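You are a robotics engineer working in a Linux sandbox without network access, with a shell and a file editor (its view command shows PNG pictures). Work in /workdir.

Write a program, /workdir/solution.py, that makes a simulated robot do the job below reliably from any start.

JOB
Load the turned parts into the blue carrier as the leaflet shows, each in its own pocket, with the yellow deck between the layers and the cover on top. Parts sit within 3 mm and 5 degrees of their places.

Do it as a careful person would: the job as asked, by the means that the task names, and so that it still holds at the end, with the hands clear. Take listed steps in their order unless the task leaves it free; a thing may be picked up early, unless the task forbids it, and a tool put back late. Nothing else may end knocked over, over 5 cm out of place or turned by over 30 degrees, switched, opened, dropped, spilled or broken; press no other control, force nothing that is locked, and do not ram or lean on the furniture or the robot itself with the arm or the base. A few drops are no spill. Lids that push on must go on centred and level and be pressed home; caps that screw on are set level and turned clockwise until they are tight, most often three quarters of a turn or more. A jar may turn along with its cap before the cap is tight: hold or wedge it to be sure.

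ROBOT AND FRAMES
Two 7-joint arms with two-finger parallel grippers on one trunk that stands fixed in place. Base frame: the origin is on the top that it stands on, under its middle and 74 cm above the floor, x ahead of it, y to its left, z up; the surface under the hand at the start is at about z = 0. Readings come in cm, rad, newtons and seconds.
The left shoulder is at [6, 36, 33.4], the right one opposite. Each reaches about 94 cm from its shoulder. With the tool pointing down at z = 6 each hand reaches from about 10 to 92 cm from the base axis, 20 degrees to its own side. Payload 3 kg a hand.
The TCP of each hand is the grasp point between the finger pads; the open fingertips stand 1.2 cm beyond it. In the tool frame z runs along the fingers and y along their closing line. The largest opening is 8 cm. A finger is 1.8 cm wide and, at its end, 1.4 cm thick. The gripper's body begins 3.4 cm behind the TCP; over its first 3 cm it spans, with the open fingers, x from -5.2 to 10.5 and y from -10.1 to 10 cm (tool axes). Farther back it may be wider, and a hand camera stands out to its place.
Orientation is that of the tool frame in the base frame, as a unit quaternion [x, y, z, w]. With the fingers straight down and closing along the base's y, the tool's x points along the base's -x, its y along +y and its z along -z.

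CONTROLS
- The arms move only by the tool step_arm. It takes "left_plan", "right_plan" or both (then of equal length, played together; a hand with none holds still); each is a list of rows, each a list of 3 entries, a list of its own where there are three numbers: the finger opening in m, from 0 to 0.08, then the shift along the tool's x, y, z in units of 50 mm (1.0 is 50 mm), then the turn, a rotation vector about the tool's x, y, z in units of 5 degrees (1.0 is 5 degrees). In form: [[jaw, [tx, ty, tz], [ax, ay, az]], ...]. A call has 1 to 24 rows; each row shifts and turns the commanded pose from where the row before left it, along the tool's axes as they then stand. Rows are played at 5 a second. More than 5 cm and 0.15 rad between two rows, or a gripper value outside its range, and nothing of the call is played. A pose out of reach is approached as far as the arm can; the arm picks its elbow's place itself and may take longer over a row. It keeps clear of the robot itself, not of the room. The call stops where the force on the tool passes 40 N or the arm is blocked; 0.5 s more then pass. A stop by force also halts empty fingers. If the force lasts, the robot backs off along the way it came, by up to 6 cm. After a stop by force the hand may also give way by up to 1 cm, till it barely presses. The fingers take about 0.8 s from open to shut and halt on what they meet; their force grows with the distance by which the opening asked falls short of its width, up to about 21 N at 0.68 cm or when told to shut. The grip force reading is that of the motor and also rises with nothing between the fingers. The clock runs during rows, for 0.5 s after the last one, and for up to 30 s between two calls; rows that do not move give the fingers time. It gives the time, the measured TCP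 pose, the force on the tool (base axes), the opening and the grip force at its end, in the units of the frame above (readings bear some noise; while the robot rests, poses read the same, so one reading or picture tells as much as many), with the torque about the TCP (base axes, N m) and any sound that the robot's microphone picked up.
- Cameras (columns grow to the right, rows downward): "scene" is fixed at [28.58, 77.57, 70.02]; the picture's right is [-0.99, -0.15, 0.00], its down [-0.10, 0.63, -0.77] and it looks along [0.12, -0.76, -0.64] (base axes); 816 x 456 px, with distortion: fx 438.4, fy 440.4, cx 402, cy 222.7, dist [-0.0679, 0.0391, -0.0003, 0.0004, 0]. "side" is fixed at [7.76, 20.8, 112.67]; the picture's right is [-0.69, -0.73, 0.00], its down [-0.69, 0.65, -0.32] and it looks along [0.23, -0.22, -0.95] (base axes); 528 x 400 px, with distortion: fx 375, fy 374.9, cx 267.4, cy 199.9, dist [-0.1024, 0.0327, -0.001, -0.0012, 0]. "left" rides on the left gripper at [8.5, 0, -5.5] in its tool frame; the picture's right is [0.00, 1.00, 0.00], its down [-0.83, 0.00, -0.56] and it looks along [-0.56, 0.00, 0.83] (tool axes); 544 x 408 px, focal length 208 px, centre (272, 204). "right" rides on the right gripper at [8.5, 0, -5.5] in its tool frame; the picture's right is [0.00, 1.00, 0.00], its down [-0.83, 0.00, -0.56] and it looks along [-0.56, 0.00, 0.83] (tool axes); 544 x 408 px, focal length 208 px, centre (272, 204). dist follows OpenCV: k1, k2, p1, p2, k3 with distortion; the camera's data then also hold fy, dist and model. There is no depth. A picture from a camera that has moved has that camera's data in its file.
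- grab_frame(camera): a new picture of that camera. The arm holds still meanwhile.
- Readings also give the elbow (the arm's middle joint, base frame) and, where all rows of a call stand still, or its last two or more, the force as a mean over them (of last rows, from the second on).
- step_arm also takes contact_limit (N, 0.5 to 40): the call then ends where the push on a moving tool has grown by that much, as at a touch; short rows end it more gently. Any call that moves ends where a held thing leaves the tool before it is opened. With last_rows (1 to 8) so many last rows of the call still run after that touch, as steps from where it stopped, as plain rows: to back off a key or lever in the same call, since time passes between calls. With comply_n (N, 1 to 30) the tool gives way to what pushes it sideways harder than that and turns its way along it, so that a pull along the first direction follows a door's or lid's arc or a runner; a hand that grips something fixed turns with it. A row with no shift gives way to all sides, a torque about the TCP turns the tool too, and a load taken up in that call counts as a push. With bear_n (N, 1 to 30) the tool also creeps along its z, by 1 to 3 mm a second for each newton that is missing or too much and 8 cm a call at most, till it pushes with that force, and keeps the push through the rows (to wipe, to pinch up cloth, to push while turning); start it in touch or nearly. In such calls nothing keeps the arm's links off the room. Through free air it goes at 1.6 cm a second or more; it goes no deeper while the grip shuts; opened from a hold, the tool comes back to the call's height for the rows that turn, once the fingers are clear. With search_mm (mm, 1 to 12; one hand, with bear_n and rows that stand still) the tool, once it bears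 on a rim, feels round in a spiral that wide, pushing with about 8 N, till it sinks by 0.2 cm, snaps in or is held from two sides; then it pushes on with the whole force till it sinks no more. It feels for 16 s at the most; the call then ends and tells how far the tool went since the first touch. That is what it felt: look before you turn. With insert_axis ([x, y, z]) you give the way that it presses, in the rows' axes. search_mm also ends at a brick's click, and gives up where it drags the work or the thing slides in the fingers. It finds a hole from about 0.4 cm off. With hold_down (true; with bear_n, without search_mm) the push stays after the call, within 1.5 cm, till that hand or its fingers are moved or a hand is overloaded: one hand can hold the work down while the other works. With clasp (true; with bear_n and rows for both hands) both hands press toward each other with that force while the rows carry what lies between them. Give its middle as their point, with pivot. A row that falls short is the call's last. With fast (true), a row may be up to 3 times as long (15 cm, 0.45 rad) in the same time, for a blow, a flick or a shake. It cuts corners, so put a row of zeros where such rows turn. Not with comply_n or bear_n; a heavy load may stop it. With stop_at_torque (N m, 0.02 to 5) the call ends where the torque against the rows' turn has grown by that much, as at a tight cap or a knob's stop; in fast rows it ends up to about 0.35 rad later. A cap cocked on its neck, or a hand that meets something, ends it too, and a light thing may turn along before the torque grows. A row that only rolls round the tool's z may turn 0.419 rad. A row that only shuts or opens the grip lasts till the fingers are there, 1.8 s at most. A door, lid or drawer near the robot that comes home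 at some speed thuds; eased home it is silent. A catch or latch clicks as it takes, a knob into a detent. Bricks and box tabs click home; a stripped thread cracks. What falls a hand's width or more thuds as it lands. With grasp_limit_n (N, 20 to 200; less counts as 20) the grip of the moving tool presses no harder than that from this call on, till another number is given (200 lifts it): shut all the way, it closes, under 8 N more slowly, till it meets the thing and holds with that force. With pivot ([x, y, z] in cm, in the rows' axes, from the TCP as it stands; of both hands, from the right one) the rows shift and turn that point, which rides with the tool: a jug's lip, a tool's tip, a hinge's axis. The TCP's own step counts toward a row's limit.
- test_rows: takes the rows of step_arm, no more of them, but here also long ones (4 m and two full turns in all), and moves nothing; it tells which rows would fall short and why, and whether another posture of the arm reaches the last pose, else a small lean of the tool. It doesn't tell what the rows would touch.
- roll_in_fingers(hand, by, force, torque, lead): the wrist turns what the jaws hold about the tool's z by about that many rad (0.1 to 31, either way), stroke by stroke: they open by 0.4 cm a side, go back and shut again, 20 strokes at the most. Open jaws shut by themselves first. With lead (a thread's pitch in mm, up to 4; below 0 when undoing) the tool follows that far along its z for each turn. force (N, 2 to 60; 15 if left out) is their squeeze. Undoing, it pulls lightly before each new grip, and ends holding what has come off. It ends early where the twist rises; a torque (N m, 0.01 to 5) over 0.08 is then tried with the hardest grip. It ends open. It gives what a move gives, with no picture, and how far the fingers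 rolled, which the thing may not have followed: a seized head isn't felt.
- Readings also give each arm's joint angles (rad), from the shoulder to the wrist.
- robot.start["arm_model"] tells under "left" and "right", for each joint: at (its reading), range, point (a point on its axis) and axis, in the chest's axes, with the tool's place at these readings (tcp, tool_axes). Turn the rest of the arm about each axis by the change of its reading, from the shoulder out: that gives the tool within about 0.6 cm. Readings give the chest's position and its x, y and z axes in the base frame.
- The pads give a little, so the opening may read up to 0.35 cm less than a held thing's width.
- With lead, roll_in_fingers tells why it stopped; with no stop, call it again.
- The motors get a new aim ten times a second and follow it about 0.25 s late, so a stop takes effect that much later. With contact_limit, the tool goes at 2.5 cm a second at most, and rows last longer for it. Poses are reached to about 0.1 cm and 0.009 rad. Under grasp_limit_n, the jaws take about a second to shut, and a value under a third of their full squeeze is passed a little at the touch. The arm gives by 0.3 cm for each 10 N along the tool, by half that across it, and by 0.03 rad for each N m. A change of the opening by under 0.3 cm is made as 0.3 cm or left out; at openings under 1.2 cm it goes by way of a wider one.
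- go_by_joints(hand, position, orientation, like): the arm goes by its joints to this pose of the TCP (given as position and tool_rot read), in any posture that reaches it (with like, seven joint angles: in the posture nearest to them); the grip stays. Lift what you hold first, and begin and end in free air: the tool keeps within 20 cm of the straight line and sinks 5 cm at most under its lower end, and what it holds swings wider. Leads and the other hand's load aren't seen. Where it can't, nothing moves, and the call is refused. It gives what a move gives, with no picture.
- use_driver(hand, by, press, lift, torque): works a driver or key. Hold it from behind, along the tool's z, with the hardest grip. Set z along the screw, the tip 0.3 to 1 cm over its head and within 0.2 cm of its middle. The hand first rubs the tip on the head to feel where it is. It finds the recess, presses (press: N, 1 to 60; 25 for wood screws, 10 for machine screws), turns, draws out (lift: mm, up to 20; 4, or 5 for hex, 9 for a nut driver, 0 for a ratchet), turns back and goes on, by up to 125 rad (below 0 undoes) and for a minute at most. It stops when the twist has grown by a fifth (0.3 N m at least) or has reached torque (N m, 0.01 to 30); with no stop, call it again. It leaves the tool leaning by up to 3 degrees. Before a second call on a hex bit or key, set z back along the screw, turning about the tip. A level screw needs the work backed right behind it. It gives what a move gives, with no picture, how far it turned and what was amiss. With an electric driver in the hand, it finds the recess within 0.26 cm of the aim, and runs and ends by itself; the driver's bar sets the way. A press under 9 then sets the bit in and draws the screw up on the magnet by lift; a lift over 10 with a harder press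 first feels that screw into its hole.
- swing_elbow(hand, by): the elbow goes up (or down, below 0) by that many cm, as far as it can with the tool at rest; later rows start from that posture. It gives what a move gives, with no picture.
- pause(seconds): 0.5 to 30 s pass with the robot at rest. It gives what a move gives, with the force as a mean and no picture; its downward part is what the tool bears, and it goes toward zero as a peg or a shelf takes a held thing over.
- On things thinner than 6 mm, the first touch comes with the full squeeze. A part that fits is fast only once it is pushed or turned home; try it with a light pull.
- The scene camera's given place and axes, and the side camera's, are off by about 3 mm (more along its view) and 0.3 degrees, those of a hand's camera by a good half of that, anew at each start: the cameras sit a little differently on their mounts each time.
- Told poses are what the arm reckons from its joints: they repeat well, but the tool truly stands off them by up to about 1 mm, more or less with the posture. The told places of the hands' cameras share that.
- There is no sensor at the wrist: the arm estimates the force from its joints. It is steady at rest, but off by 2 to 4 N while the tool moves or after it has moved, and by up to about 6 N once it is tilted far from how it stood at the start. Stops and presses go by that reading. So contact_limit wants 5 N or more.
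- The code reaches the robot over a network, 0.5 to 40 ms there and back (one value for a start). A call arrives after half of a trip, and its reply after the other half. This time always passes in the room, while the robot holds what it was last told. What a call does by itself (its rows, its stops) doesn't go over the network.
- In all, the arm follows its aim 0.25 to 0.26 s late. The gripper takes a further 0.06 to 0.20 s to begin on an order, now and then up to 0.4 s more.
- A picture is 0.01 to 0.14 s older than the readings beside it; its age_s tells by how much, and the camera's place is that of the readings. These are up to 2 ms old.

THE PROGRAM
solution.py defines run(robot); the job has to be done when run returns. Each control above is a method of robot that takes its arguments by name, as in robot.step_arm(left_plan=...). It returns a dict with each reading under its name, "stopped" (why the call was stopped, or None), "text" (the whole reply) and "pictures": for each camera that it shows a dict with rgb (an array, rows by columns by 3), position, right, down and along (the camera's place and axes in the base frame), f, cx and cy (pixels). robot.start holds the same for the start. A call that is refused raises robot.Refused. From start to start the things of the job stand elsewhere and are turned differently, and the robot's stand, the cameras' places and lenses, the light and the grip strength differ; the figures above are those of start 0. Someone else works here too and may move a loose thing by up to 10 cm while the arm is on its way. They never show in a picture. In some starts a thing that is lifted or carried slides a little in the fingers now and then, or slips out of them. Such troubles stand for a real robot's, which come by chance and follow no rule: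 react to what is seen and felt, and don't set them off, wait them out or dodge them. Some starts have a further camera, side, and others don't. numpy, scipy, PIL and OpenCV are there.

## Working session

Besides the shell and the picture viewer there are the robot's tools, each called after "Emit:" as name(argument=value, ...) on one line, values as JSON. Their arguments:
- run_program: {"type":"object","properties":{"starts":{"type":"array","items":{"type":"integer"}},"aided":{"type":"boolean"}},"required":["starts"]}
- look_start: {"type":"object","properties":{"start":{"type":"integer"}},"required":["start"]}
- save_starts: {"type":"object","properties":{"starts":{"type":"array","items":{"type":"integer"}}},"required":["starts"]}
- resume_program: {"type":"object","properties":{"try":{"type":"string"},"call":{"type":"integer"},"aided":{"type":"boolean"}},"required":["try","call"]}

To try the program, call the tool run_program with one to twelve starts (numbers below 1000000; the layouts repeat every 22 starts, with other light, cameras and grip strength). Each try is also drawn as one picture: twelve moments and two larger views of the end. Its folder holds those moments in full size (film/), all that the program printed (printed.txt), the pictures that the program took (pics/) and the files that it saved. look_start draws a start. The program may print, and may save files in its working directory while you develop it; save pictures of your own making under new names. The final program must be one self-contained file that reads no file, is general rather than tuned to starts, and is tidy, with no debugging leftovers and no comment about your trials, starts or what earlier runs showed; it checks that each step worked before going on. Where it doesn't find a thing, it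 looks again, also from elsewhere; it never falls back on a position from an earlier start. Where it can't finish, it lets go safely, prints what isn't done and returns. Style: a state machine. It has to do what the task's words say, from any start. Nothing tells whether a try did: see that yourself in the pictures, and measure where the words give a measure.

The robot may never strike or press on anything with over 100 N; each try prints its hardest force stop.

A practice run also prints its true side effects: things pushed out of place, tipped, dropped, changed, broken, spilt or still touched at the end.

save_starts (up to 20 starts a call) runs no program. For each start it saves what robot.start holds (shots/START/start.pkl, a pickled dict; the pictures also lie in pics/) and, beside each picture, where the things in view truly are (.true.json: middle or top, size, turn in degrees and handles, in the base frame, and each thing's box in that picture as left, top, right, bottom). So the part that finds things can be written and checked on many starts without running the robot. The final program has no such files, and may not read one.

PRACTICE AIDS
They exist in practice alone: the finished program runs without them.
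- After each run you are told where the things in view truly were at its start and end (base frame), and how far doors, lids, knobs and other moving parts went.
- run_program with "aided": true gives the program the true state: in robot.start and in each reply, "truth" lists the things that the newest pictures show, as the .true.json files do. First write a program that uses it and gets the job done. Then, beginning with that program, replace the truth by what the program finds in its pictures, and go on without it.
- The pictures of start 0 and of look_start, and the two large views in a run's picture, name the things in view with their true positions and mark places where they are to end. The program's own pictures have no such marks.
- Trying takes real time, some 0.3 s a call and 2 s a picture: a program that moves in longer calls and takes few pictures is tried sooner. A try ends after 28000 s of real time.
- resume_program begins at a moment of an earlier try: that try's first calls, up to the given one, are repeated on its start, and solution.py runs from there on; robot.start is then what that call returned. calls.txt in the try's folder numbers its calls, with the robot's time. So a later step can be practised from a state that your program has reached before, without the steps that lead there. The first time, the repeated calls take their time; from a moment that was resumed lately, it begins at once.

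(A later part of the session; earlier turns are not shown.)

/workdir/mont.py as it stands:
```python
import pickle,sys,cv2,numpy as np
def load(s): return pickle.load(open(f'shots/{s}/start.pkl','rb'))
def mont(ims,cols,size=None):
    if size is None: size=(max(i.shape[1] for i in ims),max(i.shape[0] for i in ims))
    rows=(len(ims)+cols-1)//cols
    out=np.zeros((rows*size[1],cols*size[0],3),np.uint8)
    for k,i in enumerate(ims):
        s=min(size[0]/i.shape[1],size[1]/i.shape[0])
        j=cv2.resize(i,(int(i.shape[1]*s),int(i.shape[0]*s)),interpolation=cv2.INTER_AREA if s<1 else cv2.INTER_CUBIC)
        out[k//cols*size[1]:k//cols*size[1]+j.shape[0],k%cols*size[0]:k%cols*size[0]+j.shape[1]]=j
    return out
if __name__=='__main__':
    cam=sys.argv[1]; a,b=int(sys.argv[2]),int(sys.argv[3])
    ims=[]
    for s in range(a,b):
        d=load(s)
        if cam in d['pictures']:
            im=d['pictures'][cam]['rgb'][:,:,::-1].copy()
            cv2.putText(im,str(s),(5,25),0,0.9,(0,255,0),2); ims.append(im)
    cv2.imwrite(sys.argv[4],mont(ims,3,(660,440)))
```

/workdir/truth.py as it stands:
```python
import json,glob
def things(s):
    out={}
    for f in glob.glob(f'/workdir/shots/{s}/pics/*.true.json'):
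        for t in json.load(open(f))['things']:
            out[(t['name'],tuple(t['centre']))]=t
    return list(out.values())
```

```bash
cd /workdir && cat src/b_vision.py src/c_search.py
```

```text
# --------------------------------------------------------------------------------------------
# The hand's shape, as boxes (low corner, high corner) in the tool frame
# --------------------------------------------------------------------------------------------

HAND_BOXES = (((-2.3, -10.2, -10.5), (2.3, 10.2, -3.4)),     # body
              ((-2.3, -3.2, -10.5), (3.4, 3.2, -3.3)),       # hub
              ((-5.0, -2.5, -10.5), (-2.3, 2.5, -4.3)),      # block on the back
              ((2.3, -2.3, -10.0), (7.0, 2.3, -6.8)),        # camera bracket
              ((6.6, -2.2, -9.5), (11.0, 2.2, -4.3)),        # camera
              ((-5.0, -8.0, -28.0), (5.0, 5.0, -10.5)))      # wrist
FINGER_STEPS = ((1.4, -0.8, 1.2), (2.0, -2.0, -0.8), (2.6, -3.4, -2.0))    # thickness, z range


def corners(box):
    return np.array(list(product(*zip(*box))))


def finger_boxes(opening):
    boxes = []
    for thickness, back, front in FINGER_STEPS:
        inner, outer = opening / 2, opening / 2 + thickness
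        boxes += [((-0.9, inner, back), (0.9, outer, front)),
                  ((-0.9, -outer, back), (0.9, -inner, front))]
    return boxes


@dataclass
class Pads:
    """The outline of the fingers' black pads, as the hand's own camera sees it."""
    opening: float

    def edges(self, _eye):
        path = np.array([(0.85, 0.1, 1.05), (0.85, 0.95, 1.05), (0.85, 0.95, -0.35), (-0.85, 0.95, -0.35)])
        edges = []
        for side, (start, end, inward) in product((1, -1), zip(path, path[1:], (-Z, -Y, -Y))):
            points = np.linspace(start, end, 12)[2:-2] + self.opening / 2 * Y
            vectors = np.broadcast_arrays(points, end - start, inward)
            edges.append(Edge("light", *(vector * [1, side, 1] for vector in vectors)))
        return edges


# --------------------------------------------------------------------------------------------
# Vision
# --------------------------------------------------------------------------------------------

def ramp(value, zero, one):
    return np.clip((value - zero) / (one - zero), 0, 1)


def sample(image, pixels):
    pixels = pixels.astype(np.float32)
    return cv2.remap(image, pixels[..., 0], pixels[..., 1], cv2.INTER_LINEAR)


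class View:
    """A picture that an arm's camera has just taken."""

    def __init__(self, picture, arm):
        self.arm, self.tool, self.opening = arm, arm.pose, arm.width
        self.told_eye = np.array(picture["position"], float)
        self.axes = np.array([picture["right"], picture["down"], picture["along"]], float)
        self.focal = picture["f"]
        self.centre = np.array([picture["cx"], picture["cy"]]) - 0.5
        self.rgb = np.asarray(picture["rgb"], np.float32)
        self.unhidden = np.zeros(self.rgb.shape[:2], np.float32)
        body_row = self.project(apply(arm.pose, np.array([2.3, 0.0, -3.4])))[1]
        self.unhidden[3:int(body_row) - 3, 3:-3] = 1
        self.unhidden = self.without(apply(arm.pose, corners(box)) for box in finger_boxes(arm.width))

    @property
    def eye(self):
        return self.told_eye + self.arm.mount_error @ self.axes

    def project(self, points):
        local = (points - self.eye) @ self.axes.T
        return self.focal * local[..., :2] / np.maximum(local[..., 2:], 0.3) + self.centre

    def without(self, solids):
        """A mask of the pixels that show neither the hand nor one of these convex solids."""
        mask = self.unhidden.copy()
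        for solid in solids:
            hull = cv2.convexHull(np.round(self.project(solid)).astype(np.int32))
            cv2.fillConvexPoly(mask, hull, 0)
            cv2.polylines(mask, [hull], True, 0, 5)
        return mask

    @cached_property
    def channels(self):
        """Pictures that are linear in the light, for finding edges between pixels."""
        red, green, blue = cv2.split(self.rgb)
        return {"light": 0.3 * red + 0.59 * green + 0.11 * blue, "grey": -np.abs(red - blue),
                "blue": blue - red, "yellow": green - blue}

    @cached_property
    def colours(self):
        """How well, from 0 to 1, each pixel passes for each of the job's materials."""
        red, green, blue = cv2.split(cv2.GaussianBlur(self.rgb, (0, 0), 0.7) + 4)
        warmth = np.log(red / blue)
        greenness = np.log(green / np.sqrt(red * blue))
        value = np.maximum(red, blue)
        plain = ramp(np.abs(greenness - 0.03), 0.17, 0.11)
        tan = warmth[(plain > 0.5) & (np.abs(warmth - 0.65) < 0.25)]
        table_warmth = np.percentile(tan, 75) if tan.size else 0.6
        return {"blue": ramp(warmth, -0.25, -0.45) * ramp(value, 35, 55),
                "yellow": ramp(greenness, 0.14, 0.24) * ramp(warmth, 0.4, 0.6),
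                "grey": ramp(np.abs(warmth - 0.03), 0.36, 0.2) * plain * ramp(value, 50, 80),
                "table": ramp(np.abs(warmth - table_warmth - 0.05), 0.22, 0.16) * plain}

    def find_edge(self, edge, pose, reach, mask):
        """Look up to `reach` pixels to both sides of where an edge should show.

        Gives, for its unhidden points: the point, the normal of the plane through the eye and the
        edge that was found, and a weight for its contrast (0 if none was found).
        """
        points = apply(pose, edge.points)
        pixels = self.project(points)
        along = self.project(points + 0.01 * edge.along @ pose[:3, :3].T) - pixels
        across = self.project(points + 0.01 * edge.across @ pose[:3, :3].T) - pixels
        normal = unit(along[:, ::-1] * [1, -1])
        normal *= np.sign(np.sum(normal * across, axis=1))[:, None]
        offsets = np.arange(-reach - 2, reach + 2.1, 0.5)
        lines = pixels[:, None] + offsets[:, None] * normal[:, None]
        unhidden = sample(mask, lines) > 0.5
        fall = -2 * gaussian_filter1d(sample(self.channels[edge.channel], lines), 1.4, order=1)
        favour = np.exp(-0.5 * (offsets / reach) ** 2) * (np.abs(offsets) <= reach)
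        peaks = (fall >= np.roll(fall, 1, axis=1)) & (fall > np.roll(fall, -1, axis=1)) & unhidden
        merit = np.sqrt(np.maximum(fall, 0)) * favour * peaks
        best = np.clip(merit.argmax(axis=1), 1, len(offsets) - 2)
        before, peak, after = (fall[np.arange(len(best)), best + step] for step in (-1, 0, 1))
        between = 0.25 * (before - after) / np.minimum(before - 2 * peak + after, -1e-6)
        found = pixels + (offsets[best] + np.clip(between, -0.5, 0.5))[:, None] * normal
        planes = np.c_[normal, np.sum(normal * (self.centre - found), axis=1) / self.focal]
        weight = ramp(peak, 1.5, 5.0) * (merit.max(axis=1) > 0)
        shown = unhidden[:, len(offsets) // 2]
        return edge.points[shown], planes[shown] @ self.axes, weight[shown]


@dataclass
class Fit:
    """A measured pose, how many edge points agree with it, and their share of those in view."""
    pose: np.ndarray
    count: int = 0
    share: float = 0.0

    @property
    def good(self):
        return self.count >= 20 and self.share >= 0.65


def fit_pose(shape, guess, sights, spread, reaches=(5, 3, 2)):
    """Fit a shape's edges to (view, mask) pairs. spread tells how far the guess may be off."""
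    fit = Fit(guess)
    stiffness = np.diag(1 / np.square(spread))
    for reach in reaches:
        found = [(view, *view.find_edge(edge, fit.pose, reach, mask)) for view, mask in sights
                 for edge in shape.edges(apply(inverse(fit.pose), view.eye)) if len(edge.points)]
        if not any(len(points) for _, points, _, _ in found):
            return Fit(guess)
        eyes = np.concatenate([np.tile(view.eye, (len(points), 1)) for view, points, _, _ in found])
        gazes = np.concatenate([np.tile(view.axes[2] / view.focal, (len(points), 1))
                                for view, points, _, _ in found])
        local, planes, contrast = (np.concatenate([row[k] for row in found]) for k in (1, 2, 3))
        pose = fit.pose
        for tolerance in np.geomspace(reach, 0.5, 6):
            points = apply(pose, local)
            slope = planes / np.sum((points - eyes) * gazes, axis=1)[:, None]
            miss = np.sum(slope * (points - eyes), axis=1)
            jacobian = np.c_[slope, np.cross(points - pose[:3, 3], slope)]
            weighted = jacobian.T * contrast / (1 + (miss / tolerance) ** 2)
            pull = weighted @ miss + stiffness @ difference(pose, guess)
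            pose = displaced(pose, -np.linalg.solve(weighted @ jacobian + stiffness, pull))
        agree = (np.abs(miss) < 1.0) & (contrast > 0)
        fit = Fit(pose, int(agree.sum()), float(agree.mean()))
    return fit


ON_TABLE = np.array([1.0, 1.0, 0.15, 0.003, 0.003, 0.1])     # spreads for fit_pose
NO_TURN = np.array([0.5, 0.5, 0.5, 1e-4, 1e-4, 1e-4])
FREE = np.array([0.5, 0.5, 0.5, 0.1, 0.1, 0.1])


class TopView:
    """Several views laid over one another on level planes, as if seen from straight above."""

    def __init__(self, sights, low, high, cell):
        self.sights, self.cell = sights, cell
        xs, ys = (np.arange(low[k], high[k], cell) for k in (0, 1))
        self.grid = np.stack([*np.meshgrid(xs, ys, indexing="ij"), np.zeros((len(xs), len(ys)))], -1)

    def layer(self, colour, height):
        """How much each cell of the plane at that height shows a colour, and whether it is seen."""
        points = self.grid + height * Z
        total, weights = np.zeros((2, *points.shape[:2]), np.float32)
        for view, mask in self.sights:
            pixels = view.project(points)
            distance = norm(points - view.eye)
            steepness = (view.eye[2] - height) / distance
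            weight = (sample(mask, pixels) > 0.5) * ramp(steepness, 0.4, 1.0) ** 3 / distance ** 2
            total += weight * sample(view.colours[colour], pixels)
            weights += weight
        return total / np.maximum(weights, 1e-20), (weights > 0).astype(np.float32)

    def offsets(self, extent):
        steps = np.arange(-int(extent / self.cell), int(extent / self.cell) + 1) * self.cell
        return np.meshgrid(steps, steps, indexing="ij")

    @staticmethod
    def mean(image, region):
        kernel = region.astype(np.float32) / region.sum()
        return cv2.filter2D(image, -1, kernel, borderType=cv2.BORDER_CONSTANT)

    def ring_mean(self, image, inner, outer):
        radius = np.hypot(*self.offsets(outer))
        return self.mean(image, (radius >= inner) & (radius <= outer))

    def peaks(self, score, least, spacing):
        """The cells of a score's maxima, best first."""
        score = score.copy()
        while score.max() > least:
            cell = np.unravel_index(score.argmax(), score.shape)
            yield cell
            score[norm(self.grid - self.grid[cell]) < spacing] = -1


def search_parts(sights, low, high):
    """Guesses (score, shape, pose) of parts that stand on the table between two corners."""
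    top = TopView(sights, low, high, 0.2)
    scores = []
    for shape in PARTS:
        radius, height = shape.steps[0]
        grey, seen = top.layer("grey", height)
        face = top.ring_mean(grey, shape.bore and shape.bore + 0.2, radius - 0.2)
        around = top.ring_mean(grey + 0.4 * (1 - seen), radius + 0.3, radius + 0.9)
        bore = top.ring_mean(grey, 0, shape.bore - 0.2) if shape.bore else 0
        scores.append(face - around - 0.25 * bore)
    best = np.max(scores, axis=0)
    return [(best[cell], PARTS[np.argmax([score[cell] for score in scores])], make_pose(top.grid[cell]))
            for cell in top.peaks(best, 0.55, 3.0)]


def search_plate(shape, sights, low, high, level=0.0):
    """Guesses (score, pose) of a plate whose underside lies at that level."""
    top = TopView(sights, low, high, 0.4)
    colour, seen = top.layer(shape.colour, level + shape.thickness)
    signed = (2 * colour - 1) * seen
    x, y = top.offsets(np.hypot(shape.half_length, shape.half_width) + 2.5)
    yaws = np.arange(0, 180, 3) * DEG
    scores = []
    for yaw in yaws:
        outside = np.maximum(np.abs(x * np.cos(yaw) + y * np.sin(yaw)) - shape.half_length,
                             np.abs(y * np.cos(yaw) - x * np.sin(yaw)) - shape.half_width)
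        regions = ((0.2, outside < -1.5), (0.4, np.abs(outside + 0.75) < 0.75),
                   (-0.4, np.abs(outside - 0.95) < 0.75))
        kernel = sum(weight * region / region.sum() for weight, region in regions)
        scores.append(cv2.filter2D(signed, -1, kernel.astype(np.float32), borderType=cv2.BORDER_CONSTANT))
    best = np.max(scores, axis=0)
    if shape is COVER:
        best[top.ring_mean(top.layer("blue", level + 3.0)[0], 0, 1.2) > 0.4] = -1    # no knob
    return [(best[cell], make_pose(top.grid[cell] + level * Z,
                                   turn(yaws[np.argmax([score[cell] for score in scores])] * Z)))
            for cell in top.peaks(best, 0.5, 12.0)]
```

```bash
cd /workdir && cat src/d_arm.py src/e_world.py
```

```text
# --------------------------------------------------------------------------------------------
# An arm
# --------------------------------------------------------------------------------------------

class Kinematics:
    """The chain of joints of one arm. Its methods take and give stacks of postures and poses."""

    def __init__(self, start, name):
        model = start["arm_model"][name]
        chest = make_pose(start["chest position"], np.array(start["chest axes"]).T)
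        self.rest = np.array(model["at"])
        self.low, self.high = np.array(model["range"]).T
        self.points = apply(chest, np.array(model["point"]))
        self.axes = unit(np.array(model["axis"]) @ chest[:3, :3].T)
        self.tool = chest @ make_pose(model["tcp"], np.array(model["tool_axes"]).T)
        self.shoulder = self.points[0]
        self.inward = np.sign(self.axes[0, 2])

    def forward(self, postures):
        """The tool's poses, and the points and axes of the joints."""
        angles = (np.atleast_2d(postures) - self.rest)[..., None, None]
        cross = np.cross(np.eye(3), self.axes[:, None])
        turns = np.eye(3) + np.sin(angles) * cross + (1 - np.cos(angles)) * (cross @ cross)
        frame = np.tile(np.eye(4), (len(angles), 1, 1))
        points, axes = [], []
        for joint in range(7):
            points.append(frame[:, :3, :3] @ self.points[joint] + frame[:, :3, 3])
            axes.append(frame[:, :3, :3] @ self.axes[joint])
            frame[:, :3, :3] = frame[:, :3, :3] @ turns[:, joint]
            frame[:, :3, 3] = points[-1] - frame[:, :3, :3] @ self.points[joint]
        return frame @ self.tool, np.stack(points, 1), np.stack(axes, 1)

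    def solve(self, poses, seeds=None):
        """Postures with the elbow up for these poses, and whether each reaches its pose."""
        poses = np.reshape(poses, (-1, 4, 4))
        postures = np.tile([0, 0, 0, 2.3, 0, 0.84, 0], (len(poses), 1))
        bearing = heading((poses[:, :3, 3] - self.shoulder).T)
        yaw = heading(poses[:, :3, 1].T) - np.pi / 2
        middle = (self.low[6] + self.high[6]) / 2
        postures[:, 0] = self.inward * bearing
        postures[:, 6] = middle + wrap(self.inward * (bearing - yaw) - middle)
        if seeds is not None:
            postures[:] = seeds
        freedom = np.array([1, 1, 0.25, 1, 1, 1, 1])
        for _ in range(40):
            tools, points, axes = self.forward(postures)
            miss = np.c_[(poses[:, :3, 3] - tools[:, :3, 3]) / 30,
                         turn_vector(poses[:, :3, :3] @ tools[:, :3, :3].transpose(0, 2, 1))]
            effect = np.concatenate([np.cross(axes, tools[:, None, :3, 3] - points) / 30, axes], 2)
            effect *= freedom[:, None]
            gram = effect.transpose(0, 2, 1) @ effect + 1e-3 * np.eye(6)
            step = freedom * (effect @ np.linalg.solve(gram, miss[..., None]))[..., 0]
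            step /= np.maximum(1, np.abs(step).max(axis=1, keepdims=True) / 0.4)
            postures = np.clip(postures + step, self.low + 0.07, self.high - 0.07)
        return postures, norm(miss) < 2e-3

    def links(self, posture):
        """Spheres (x, y, z, radius) round the links from the shoulder to the wrist."""
        joints = self.forward(posture)[1][0, [1, 2, 3, 5]]
        centres = np.concatenate([np.linspace(a, b, 7) for a, b in zip(joints, joints[1:])])
        return np.c_[centres, np.full(len(centres), 8.0)]


class Arm:
    """Moves one arm and keeps its readings."""

    def __init__(self, robot, name):
        self.robot, self.name = robot, name
        self.chain = Kinematics(robot.start, name)
        self.foot = self.chain.shoulder * [1, 1, 0]
        self.mount_error = np.zeros(3)
        self.read(robot.start)
        self.aim, self.jaw = self.pose, min(self.width, 8.0)

    def read(self, reply):
        """Take the readings from a reply, and tell whether its call ran to its end."""
        rotation = Rotation.from_quat(reply[self.name + "_tool_rot"]).as_matrix()
        self.pose = make_pose(reply[self.name + "_position"], rotation)
        self.posture = np.array(reply[self.name + "_joint angles"])
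        self.width = reply[self.name + "_width"]
        return not reply["stopped"]

    def rows_to(self, goal, step):
        change = difference(goal, self.aim)
        count = int(max(1, np.ceil(norm(change[:3]) / step), np.ceil(norm(change[3:]) / 0.12)))
        rows = []
        for index in range(count):
            axes = displaced(self.aim, change * index / count)[:3, :3]
            rows.append([self.jaw / 100, (change[:3] @ axes / count / 5).tolist(),
                         (change[3:] @ axes / count / (5 * DEG)).tolist()])
        return rows

    def still_rows(self, count):
        return [[self.jaw / 100, [0, 0, 0], [0, 0, 0]]] * count

    def play(self, rows, **options):
        return all(self.read(self.robot.step_arm(**{self.name + "_plan": rows[first:first + 24]}, **options))
                   for first in range(0, len(rows), 24))

    def move(self, goal, step=3.0, **options):
        """Go straight to a pose, and tell whether nothing stopped the arm."""
        arrived = self.play(self.rows_to(goal, step), **options)
        miss = difference(self.pose, goal)
        self.aim = displaced(goal, miss / 2) if arrived and norm(miss[:3]) < 0.3 else self.pose
        return arrived

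    def feel(self, goal, force=9.0, step=2.0):
        """Go slowly toward a pose until something is touched, and tell whether nothing was."""
        return self.move(goal, step, contact_limit=force)

    def can_reach(self, goal):
        reply = self.robot.test_rows(**{self.name + "_plan": self.rows_to(goal, 3.0)})
        return "short" not in reply["text"]

    def swing(self, goal, posture):
        """Go by the joints to a pose and a posture."""
        try:
            arrived = self.read(self.robot.go_by_joints(
                hand=self.name, position=goal[:3, 3].tolist(), like=posture.tolist(),
                orientation=Rotation.from_matrix(goal[:3, :3]).as_quat().tolist()))
        except self.robot.Refused:
            return False
        self.aim = self.pose
        return arrived

    def set_jaw(self, opening):
        """Move the fingers alone."""
        self.jaw = float(np.clip(opening, 0.0, 8.0))
        self.play(self.still_rows(1))

    def look(self):
        self.read(self.robot.pause(seconds=0.5))
        picture = self.robot.grab_frame(camera=self.name)["pictures"][self.name]
        return View(picture, self)

    def calibrate(self, views):
        """Find how far the camera sits off its told place, from where it shows the open pads."""
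        errors = []
        for view in views:
            fit = fit_pose(Pads(view.opening), view.tool, [(view, np.ones_like(view.unhidden))],
                           NO_TURN, (10, 6, 3, 2))
            if fit.good:
                errors.append(view.axes @ difference(view.tool, fit.pose)[:3])
        if errors:
            self.mount_error = self.mount_error + np.median(errors, axis=0)

    def works_at(self, places):
        """Whether the arm works with ease at these places, with its fingers straight down."""
        radius = norm((places - self.foot)[..., :2])
        return (radius > 34) & (radius < 68)

    def posed(self, bearing, radius, height, pitch):
        """A pose that faces away from the arm's foot; a positive bearing is toward the other arm."""
        yaw = self.chain.inward * bearing
        return make_pose(self.foot + radius * turn(yaw * Z) @ X + height * Z, tool_rotation(yaw, pitch))


# --------------------------------------------------------------------------------------------
# What is known of the table
# --------------------------------------------------------------------------------------------

AREA = (np.array([-12.0, -100.0]), np.array([85.0, 100.0]))
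FOOT_SPHERES = np.array([*((0, 0, z, 7.0) for z in range(0, 36, 3)),
                         *((x, 0, z, 7.0) for x in (-4, -8) for z in (0, 5)),
                         *((x, y * (7.5 + x / 6), 0, 2.0) for x in range(-12, 2, 2) for y in (-1, 1))])
STAND_SPHERES = np.array([(-max(0, z - 9) / 2, 0, z, 5.5) for z in range(0, 48, 3)], float)


def as_spheres(points, radius=0.0):
    return np.c_[points, np.full(len(points), radius)]


class World:
    """The things of the job, and what else takes up room."""

    def __init__(self, arms):
        self.arms = arms
        self.things = []
        self.fixed = np.concatenate([STAND_SPHERES, *(FOOT_SPHERES + [*arm.foot, 0] for arm in arms)])
        self.clutter = np.empty((0, 4))
        self.bare_table = np.empty((0, 3))

    def plate(self, shape):
        return next((thing for thing in self.things if thing.shape is shape), None)

    def gauge(self):
        """The topmost plate of the carrier, which tells where the carrier is."""
        mounted = [plate for plate in map(self.plate, (COVER, DECK)) if plate and plate.seat]
        return mounted[0] if mounted else self.plate(BASE)

    def seat_pose(self, seat):
        return self.plate(BASE).pose @ seat.pose

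    def occupant(self, seat):
        return next((thing for thing in self.things if thing.seat is seat), None)

    def open_seats(self):
        """The empty seats of the lowest layer that has any."""
        empty = ([seat for seat in layer if not self.occupant(seat)] for layer in LAYERS)
        return next(filter(None, empty), [])

    def put(self, thing, pose):
        """Note a thing's pose. The carrier and all that is in it move as one."""
        thing.pose = pose
        if thing.seat:
            self.plate(BASE).pose = pose @ inverse(thing.seat.pose)
        for other in self.things:
            if other.seat:
                other.pose = self.seat_pose(other.seat)

    def mask(self, view, level, unless=()):
        """The pixels in which nothing that is known hides the plane at that level."""
        solids = [solid for thing in self.things if thing not in unless for solid in thing.solids]
        solids += [solid for thing in unless if isinstance(thing.shape, Plate) for solid in thing.solids[1:]]
        return view.without(np.maximum(solid, [-np.inf, -np.inf, level]) for solid in solids
                            if solid[:, 2].max() > level + 0.3)

    def measure(self, thing, views, spread=ON_TABLE, reaches=(5, 3, 2)):
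        """Fit a thing's pose near where it is thought to be."""
        level = thing.solids[0][:, 2].max()
        sights = [(view, self.mask(view, level, [thing])) for view in views]
        return fit_pose(thing.shape, thing.pose, sights, spread, reaches)

    def confirm(self, guess, views):
        """The best fit of a guess in any one of the three views that look most steeply at it."""
        steepest = sorted(views, key=lambda view: unit(guess.place - view.eye)[2])[:3]
        return max((self.measure(guess, [view]) for view in steepest),
                   key=lambda fit: (fit.good, fit.count * fit.share))

    def is_taken(self, place, unless=()):
        """Whether a thing that is already known lies at this place."""
        for thing in self.things:
            local = np.abs(apply(inverse(thing.pose), place))
            if isinstance(thing.shape, Plate):
                inside = local[0] < thing.shape.half_length and local[1] < thing.shape.half_width
            else:
                inside = norm(local) < 3.0
            if inside and thing not in unless:
                return True
        return False

    def find_plate(self, shape, views, level=0.0):
        """The pose of a plate wherever it shows in these views, or None."""
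        sights = [(view, view.unhidden) for view in views]
        for _, pose in search_plate(shape, sights, *AREA, level):
            fit = self.confirm(Thing(shape, pose), views)
            if fit.good and abs(fit.pose[2, 3] - level) < 0.7 and not self.is_taken(pose[:3, 3]):
                return fit.pose
        return None

    def add_loose_parts(self, views, area=AREA):
        """Note the parts that these views show on the table and that are not yet known."""
        sights = [(view, view.unhidden) for view in views]
        for _, shape, pose in search_parts(sights, *area):
            if not self.is_taken(pose[:3, 3]):
                fit = self.confirm(Thing(shape, pose), views)
                if fit.good and abs(fit.pose[2, 3]) < 0.7:
                    self.things.append(Thing(shape, fit.pose))

    def map_clutter(self, views):
        """Take as clutter what no view sees through to the bare table or to a known thing."""
        cell, levels = 1.5, np.arange(3, 28, 3.0)
        grid = TopView([], *AREA, cell).grid
        seen = np.zeros(grid.shape[:2], bool)
        free = np.zeros((len(levels), *seen.shape), bool)
        robot = [sphere[:3] + (sphere[3] + 1) * np.r_[spokes(12), [Z]] for sphere in self.fixed]
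        for view in views:
            known = [solid for thing in self.things for solid in thing.solids] + robot
            clear = np.maximum(view.colours["table"], 1 - view.without(known)) * view.unhidden
            seen |= sample(view.unhidden, view.project(grid)) > 0.5
            for index, level in enumerate(levels):
                free[index:] |= sample(clear, view.project(grid + level * Z)) > 0.5
        solid = binary_opening(~free & seen, np.ones((1, 2, 2)))
        index, row, column = np.nonzero(solid & ~binary_erosion(solid, border_value=1))
        self.clutter = as_spheres(grid[row, column] + levels[index, None] * Z, cell)
        self.bare_table = grid[binary_erosion(seen & ~solid[0], iterations=5)]

    def obstacles(self, arm, unless=()):
        """Spheres on all that is known to be in an arm's way while the other one is parked."""
        spheres = [self.fixed]
        spheres += [as_spheres(other.chain.shoulder + np.outer((-2, 8, 18, 28), Z), 13.0)
                    for other in self.arms if other is not arm]
        spheres += [as_spheres(solid) for thing in self.things if thing not in unless
                    for solid in thing.solids]
        return np.concatenate(spheres)
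```

```bash
cd /workdir && cat src/f_plan.py src/z_dev.py mock.py lib.py
```

```text
# --------------------------------------------------------------------------------------------
# Planning
# --------------------------------------------------------------------------------------------

TRAVEL_HEIGHT = 19.0    # of the TCP: a held thing then clears the carrier's posts
APPROACH_GAP = 1.8      # how much wider than a thing the fingers are opened to take it
RELEASE_GAP = 0.9       # and to let go of it
LEAST_CLEARANCE = 0.25
YAWS = np.arange(0, 360, 15) * DEG
PITCHES = np.array([20, 35, 45, 55, -20]) * DEG


def clearance(tool, boxes, spheres):
    """The least distance between boxes in the tool's frame and spheres."""
    spheres = spheres[norm(spheres[:, :3] - apply(tool, -10 * Z)) < 28 + spheres[:, 3]]
    if not len(spheres):
        return np.inf
    low, high = np.array(boxes).transpose(1, 0, 2)
    local = apply(inverse(tool), spheres[:, :3])[:, None]
    return np.min(norm(local - np.clip(local, low, high)) - spheres[:, 3:])


def sphere_clearance(some, others):
    if not len(others):
        return np.inf
    return np.min(cdist(some[:, :3], others[:, :3]) - some[:, 3:] - others[:, 3])


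def tightness(gap):
    return np.clip(2.0 - gap, 0.0, 2.5) ** 2


@dataclass
class Goal:
    """A pose of the tool that is reached straight down from the travel height."""
    arm: Arm
    tool: np.ndarray
    cost: float = 0.0
    target: object = None
    posture: np.ndarray = None

    @property
    def hover(self):
        return at_height(self.tool, TRAVEL_HEIGHT)


class Planner:
    def __init__(self, world):
        self.world = world

    def best(self, goals, opening, floor=0.0, unless=()):
        """The cheapest of one arm's goals that it reaches with room for the hand, or None."""
        boxes = [*HAND_BOXES, *finger_boxes(opening)]
        outline = np.concatenate([corners(box) for box in boxes])
        goals = [goal for goal in goals if apply(goal.tool, outline)[:, 2].min() > floor + 0.1]
        if not goals:
            return None
        arm = goals[0].arm
        low, low_reached = arm.chain.solve([goal.tool for goal in goals])
        high, high_reached = arm.chain.solve([goal.hover for goal in goals], low)
        slack = np.minimum(np.minimum(low, high) - arm.chain.low, arm.chain.high - np.maximum(low, high))
        costs = (np.array([goal.cost for goal in goals]) + 0.2 * np.abs(high - arm.posture).max(axis=1)
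                 + 4 * np.maximum(0.35 - slack.min(axis=1), 0))
        obstacles = self.world.obstacles(arm, unless)
        obstacles = obstacles[obstacles[:, 2] + obstacles[:, 3] > floor + 0.2]
        foreign = obstacles[norm(obstacles[:, :2] - arm.foot[:2]) > 13]
        best = None
        for index in np.argsort(costs):
            if best and costs[index] >= best.cost:
                break
            if not (low_reached[index] and high_reached[index]):
                continue
            goal, links = goals[index], arm.chain.links(low[index])
            way = [goal.tool, shifted(goal.tool, 4 * Z), goal.hover]
            gap = min(sphere_clearance(links, foreign), *(clearance(tool, boxes, obstacles) for tool in way))
            if gap < LEAST_CLEARANCE:
                continue
            clutter_gap = min(sphere_clearance(links[-4:], self.world.clutter),
                              clearance(goal.tool, boxes, self.world.clutter))
            goal.cost = costs[index] + tightness(gap) + tightness(clutter_gap)
            goal.posture = high[index]
            goal.gaps = gap, clutter_gap  # DEV
            if not best or goal.cost < best.cost:
                best = goal
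        return best

    def grasp(self, thing, arm, pitched):
        """The best way for an arm to take a thing, with the fingers straight down or pitched."""
        shape = thing.shape
        point = apply(thing.pose, shape.grip_height * Z)
        if isinstance(shape, Plate):
            yaws, pitches = heading(thing.pose[:3, 1]) + np.array([0, np.pi]), [0.0]
        else:
            yaws, pitches = heading(point - arm.foot) + YAWS, PITCHES if pitched else [0.0]
        stretch = max(0.0, norm(point - arm.foot) - 62) / 6
        goals = [Goal(arm, make_pose(point + 0.25 * bool(pitch) * Z, tool_rotation(yaw, pitch)),
                      stretch + 2 * bool(pitch) + 2 * abs(pitch), thing)
                 for yaw, pitch in product(yaws, pitches)]
        return self.best(goals, shape.grip_width + APPROACH_GAP, unless=[thing])

    def seating(self, arm, thing, in_hand):
        """The best open seat for a held thing, and the tool's pose there."""
        shape, gauge = thing.shape, self.world.gauge()
        other = next(other for other in self.world.arms if other is not arm)
        turns = (0, np.pi) if isinstance(shape, Plate) else np.arange(0, 360, 7.5) * DEG
        goals = []
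        for seat, angle in product(self.world.open_seats(), turns):
            if seat.shape is shape:
                tool = self.world.seat_pose(seat) @ make_pose(rotation=turn(angle * Z)) @ inverse(in_hand)
                behind_fingers = (gauge.place - tool[:3, 3]) @ tool[:3, 0] < -2
                goals.append(Goal(arm, tool, 0.4 * behind_fingers + 2.5 * other.works_at(tool[:3, 3]), seat))
        return self.best(goals, shape.grip_width + RELEASE_GAP, gauge.place[2] + gauge.shape.thickness, [thing])

    def able_to_seat(self, thing):
        """The arms that could seat a thing if they held it straight."""
        straight = inverse(make_pose(thing.shape.grip_height * Z, tool_rotation(np.pi / 2)))
        return [arm for arm in self.world.arms if self.seating(arm, thing, straight)]

    def setting_down(self, arm, thing, in_hand):
        """A pose for standing a held part on the table, where an arm can take it on to its seat."""
        spots = self.world.bare_table
        takers = self.able_to_seat(thing) or [arm]
        spots = spots[arm.works_at(spots) & np.any([taker.works_at(spots) for taker in takers], axis=0)]
        others = np.concatenate([self.world.obstacles(arm, [thing]), self.world.clutter])
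        others = others[others[:, 2] < 4]
        room = np.min(cdist(spots[:, :2], others[:, :2]) - others[:, 3], axis=1)
        costs = np.maximum(12 - room, 0) / 2 + norm(spots - thing.place) / 20
        goals = []
        for _ in range(8):
            index = np.argmin(costs)
            if room[index] > 5:
                goals += [Goal(arm, make_pose(spots[index], turn(yaw * Z)) @ inverse(in_hand), costs[index])
                          for yaw in YAWS]
            costs[norm(spots - spots[index]) < 8] = np.inf
        return self.best(goals, arm.width + APPROACH_GAP, unless=[thing])

    def route(self, arm, pose, posture, held=None):
        """Legs (pose, posture) by which the arm can swing to a pose, the clearest of a few."""
        boxes = [*HAND_BOXES, *finger_boxes(arm.width)]
        if held:
            points = apply(inverse(arm.pose), np.concatenate(held.solids))
            boxes.append((points.min(axis=0), points.max(axis=0)))
        obstacles = np.concatenate([self.world.obstacles(arm, [held]), self.world.clutter])
        halfway = (arm.posture + posture) / 2
        turned = arm.chain.forward(halfway)[0][0]
        outward = unit((turned[:3, 3] - arm.foot) * [1, 1, 0])
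        middle = (arm.pose[:3, 3] + pose[:3, 3]) / 2
        radius = max((middle - arm.foot) @ outward, 36.0)
        vias = [make_pose(arm.foot + radius * outward + (middle[2] + rise) * Z, turned[:3, :3])
                for rise in (1, 7, 14)]
        routes = [[(via, via_posture), (pose, posture)]
                  for via, via_posture, reached in zip(vias, *arm.chain.solve(vias, halfway)) if reached]
        if norm(turned[:3, 3] - middle) < 12 or not routes:
            routes.insert(0, [(pose, posture)])
        wanted = min(2.0, *(clearance(end, boxes, obstacles) - 0.3 for end in (arm.pose, pose)))
        gaps = []
        for legs in routes:
            postures = [arm.posture] + [leg[1] for leg in legs]
            way = np.concatenate([np.linspace(a, b, 12) for a, b in zip(postures, postures[1:])])
            gaps.append(min(clearance(tool, boxes, obstacles) for tool in arm.chain.forward(way)[0]))
            if gaps[-1] >= max(wanted, LEAST_CLEARANCE):
                break
        return routes[int(np.argmax(gaps))]


# ---- development hooks
import pickle, time, traceback, os
np.set_printoptions(precision=2, suppress=True, linewidth=200)
_SH={'blue carrier base':BASE,'yellow middle deck':DECK,'blue carrier cover':COVER,'large turned spacer':SPACER,'bored bush':BUSH,'stepped spigot':SPIGOT}
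class _Stop(Exception): pass
class _Spy:
    def __init__(s,r,log): s.r=r; s.start=r.start; s.Refused=r.Refused; s.calls=[]; s.log=log; s.clock=0; s.truth=[]; s.n=0; s.pics=0; s.old={}
    def __getattr__(s,n):
        def f(**k):
            try: r=getattr(s.r,n)(**k)
            except s.Refused as e: s.calls.append((n,k,str(e))); s.log('   REFUSED',n,str(e)[:300]); raise
            s.n+=1
            c={a:b for a,b in r.items() if a!='pictures'}
            c['pictures']={a:{**b,'rgb':cv2.imencode('.png',np.asarray(b['rgb']))[1]} for a,b in (r.get('pictures') or {}).items()}
            s.calls.append((n,k,c)); s.clock=r.get('clock',s.clock)
            if n=='grab_frame':
                s.truth=r.get('truth') or []; s.pics+=1
            if r.get('stopped') and n!='grab_frame': s.log('   stop',n,[a for a in k if 'plan' not in a and n=='step_arm'],str(r['stopped'])[:110])
            if 'search_mm' in k or 'bear_n' in k: s.log('   bear:',r['text'].split('\n')[0][:330])
            return r
        return f
def _hook(robot,log):
    spy=_Spy(robot,log); job=Job(spy)
    def terr(shape,pose):
        c=[t for t in spy.truth if _SH.get(t['name']) is shape]
        if not c: return ''
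        h=max(s[:,2].max() for s in shape.solids); p=apply(pose,h/2*Z)
        t=min(c,key=lambda t:norm(p-t['centre']))
        return f"true-err {p-t['centre']} tilt {t['tilt']}"
    m=job.world.measure
    def measure(thing,views,*a):
        f=m(thing,views,*a)
        if job.now!='survey':
            d=difference(f.pose,thing.pose); log('   fit#%d'%spy.pics,thing.shape.name,len(views),f.count,'%.2f'%f.share,'' if f.good else 'BAD','d',d[:3],d[3:]/DEG,terr(thing.shape,f.pose))
        return f
    job.world.measure=measure
    for arm in job.arms:
        def mk(arm,name):
            g=getattr(arm,name)
            def w(goal,*a,**k):
                ok=g(goal,*a,**k); d=difference(arm.pose,goal)
                if name=='feel' or not ok or norm(d[:3])>.3: log('   '+name,arm.name,goal[:3,3],ok,'miss',d[:3],d[3:]/DEG,'w',arm.width,'F',spy.calls[-1][2][arm.name+'_contact_force'] if isinstance(spy.calls[-1][2],dict) else '')
                return ok
            setattr(arm,name,w)
        mk(arm,'feel'); mk(arm,'swing')
    for st in State:
        def mk(name):
            g=getattr(job,name,None)
            def w():
                job.now=name; t=time.process_time(); log(name.upper(),'t=%.0f'%spy.clock,'call',spy.n)
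                r=g()
                if name=='survey':
                    log('   mounts',job.arms[0].mount_error,job.arms[1].mount_error)
                    log('  ',len(job.world.things),' '.join(f"{t.shape.name}{'*' if t.seat else ''}({t.place[0]:.1f},{t.place[1]:.1f}{',tilt%.0f'%(tilt(t.pose)/DEG) if tilt(t.pose)>.1 else ''})" for t in job.world.things))
                if name in('choose','carry') and r in(State.APPROACH,State.INSERT):
                    G=job.goal; log('  >',job.arm.name,job.thing.shape.name,G.tool[:3,3],'yaw %.0f pitch %.0f cost %.1f'%(heading(G.tool[:3,1])/DEG-90,np.arcsin(G.tool[2,0])/DEG,G.cost),np.array(G.gaps),G.posture,'cpu %.1f'%(time.process_time()-t))
                if name=='grasp' and job.in_hand is not None: log('   width',job.arm.width,'in_hand',job.in_hand[:3,3])
                if spy.clock>DEV_CLOCK or job.surveys>DEV_SURVEYS: raise _Stop()
                return r
            if g: setattr(job,name,w)
        mk(st.name.lower())
    return spy,job
def run(robot):
    out=open('log.txt','w')
    def log(*a): print(*a,file=out,flush=True)
    spy,job=_hook(robot,log); t=time.time()
    try: job.run()
    except _Stop: print('DEV STOP')
    except Exception: log(traceback.format_exc()); print(traceback.format_exc()[-600:])
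    print('clock %.0f real %.0f cpu %.0f calls %d pics %d surveys %d'%(spy.clock,time.time()-t,time.process_time(),spy.n,spy.pics,job.surveys))
    pickle.dump(({a:b for a,b in robot.start.items() if a!='pictures'},spy.calls),open('rec.pkl','wb'))
DEV_CLOCK=1500; DEV_SURVEYS=3
from lib import *
from mont import load
from truth import things
def world(s):
    rb=NS(start=load(s)); job=Job(rb); W=job.world
    T=things(s); W.things=[Thing(a,b) for a,b in tposes(T)]
    if not W.plate(BASE):
        y=round((W.plate(DECK).place[1]+W.plate(COVER).place[1])/2/5)*5
        W.things.append(Thing(BASE,make_pose((25.5 if s==8 else 31.5,y,0),turn(-np.pi/2*Z))))
    L=[t for t in T if t['name']=='leaflet'][0]['centre']; E=[t for t in T if t['name'] not in SH and t['name']!='leaflet']; job.extra=[(t['name'],t['centre'],t['size']) for t in E]; E=E[0]['centre'] if E else (66,200)
    cl=[(L[0]-9+z*.6+1.5,L[1]+y,z,1.5) for z in range(3,28,3) for y in np.arange(-20,21,2)]+[(L[0]+12,y,z,1.5) for z in range(3,28,3) for y in range(-90,90,2)]+[(E[0]+x,E[1]+y,z,1.5) for x in range(-7,8,2) for y in range(-6,7,2) for z in(3,6)]
    W.clutter=np.array(cl,float); cy=W.plate(BASE).place[1]
    W.bare_table=np.array([(x,y,0) for x in np.arange(0,L[0]-16,1.5) for y in np.arange(cy-70,cy+70,1.5)])
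    for a in job.arms: a.pose=a.aim=a.posed(*PARKING); a.posture=a.chain.solve(a.pose)[0][0]
    return job
def desc(G): return '%s y%.0f p%.0f c%.1f g%.1f/%.1f'%(G.arm.name[0],wrap(heading(G.tool[:3,1])-np.pi/2)/DEG,np.arcsin(G.tool[2,0])/DEG,G.cost,*G.gaps)
def sim(s,verbose=False):
    job=world(s); W=job.world; job.checked=9; out=[]; worst=9
    def go(G):
        for o in job.arms: o.pose=o.aim=o.posed(*PARKING); o.posture=o.chain.solve(o.pose)[0][0]
        G.arm.pose=G.arm.aim=G.hover; G.arm.posture=G.posture
    for n in range(24):
        st=job.choose()
        if st is State.FINISH: break
        if st is not State.APPROACH: out.append('NO GRASP '+str([(t.shape.name,t.place[:2]) for t in W.things if not t.seat and any(q.shape is t.shape for q in W.open_seats())])); break
        G=job.goal; th=job.thing; a=job.arm; go(G); ih=inverse(G.tool)@th.pose; a.width=th.shape.grip_width-.05
        if G.cost>3.5 or min(G.gaps)<1 or abs(G.tool[2,0])>.1 or verbose: out.append(f'{th.shape.name}{th.place[:2].round(0)} {desc(G)}')
        H=job.planner.seating(a,th,ih) if abs(G.tool[2,0])<.1 else None
        if H:
            go(H); th.seat=H.target; W.put(th,W.seat_pose(H.target)); worst=min(worst,*H.gaps)
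            if H.cost>3.5 or verbose: out.append(f'  seat {th.shape.name} {H.target.pose[:2,3]} {desc(H)}')
        else:
            H=job.planner.setting_down(a,th,ih)
            if not H: out.append('NO SPOT'); break
            go(H); th.pose=H.tool@ih; out.append(f'  down {th.place[:2].round(0)} {desc(H)}'+(' NOSEAT' if abs(G.tool[2,0])<.1 else ''))
    print(s,n,'seat gap %.2f'%worst,*[e for e in job.extra if 'ear' not in e[0]],*out,sep='\n   ' if verbose else ' | ')
if __name__=='__main__':
    for s in map(int,sys.argv[1:]) if sys.argv[1:] else range(22): sim(s,len(sys.argv)==2)
import glob as _g
exec(compile(''.join(open(f).read() for f in sorted(_g.glob('/workdir/src/[a-y]_*.py'))),'/workdir/built.py','exec'))
open('/workdir/built.py','w').write(''.join(open(f).read() for f in sorted(_g.glob('/workdir/src/[a-y]_*.py'))))
from types import SimpleNamespace as NS
import pickle,glob,json,sys,time
from mont import mont
np.set_printoptions(precision=3,suppress=True,linewidth=170)
MOUNT=make_pose([8.5,0,-5.5],np.array([[0,1,0],[-0.8305,0,-0.557],[-0.557,0,0.8305]]).T)
def oldview(f,opening=8):
    r=pickle.load(open(f,'rb')); p=list(r['pictures'].values())[0]
    C=make_pose(p['position'],np.array([p['right'],p['down'],p['along']]).T)
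    v=View(p,NS(pose=C@inverse(MOUNT),width=opening,mount_error=np.zeros(3))); v.truth=r.get('truth'); v.hand=list(r['pictures'])[0]; v.file=f; return v
SH={'blue carrier base':BASE,'yellow middle deck':DECK,'blue carrier cover':COVER,'large turned spacer':SPACER,'bored bush':BUSH,'stepped spigot':SPIGOT}
def tposes(truth):
    return [(SH[t['name']],make_pose([*t['centre'][:2],t['foot_top_z'][0]],turn(t['yaw']*DEG*Z))) for t in truth if t['name'] in SH]
def draw(v,items,sc=2,mask=None):
    im=v.rgb[:,:,::-1].copy()
    if mask is not None: im*=(0.6+0.4*mask)[...,None]
    im=cv2.resize(im.astype(np.uint8),None,fx=sc,fy=sc,interpolation=cv2.INTER_CUBIC)
    for sh,T in items:
        for e in sh.edges(apply(inverse(T),v.eye)):
            for u in v.project(apply(T,e.points)):
                if np.abs(u).max()<2000: cv2.circle(im,tuple(((u+.5)*sc*16-8).astype(int)),14,(0,0,255),-1,cv2.LINE_AA,4)
    return im
```

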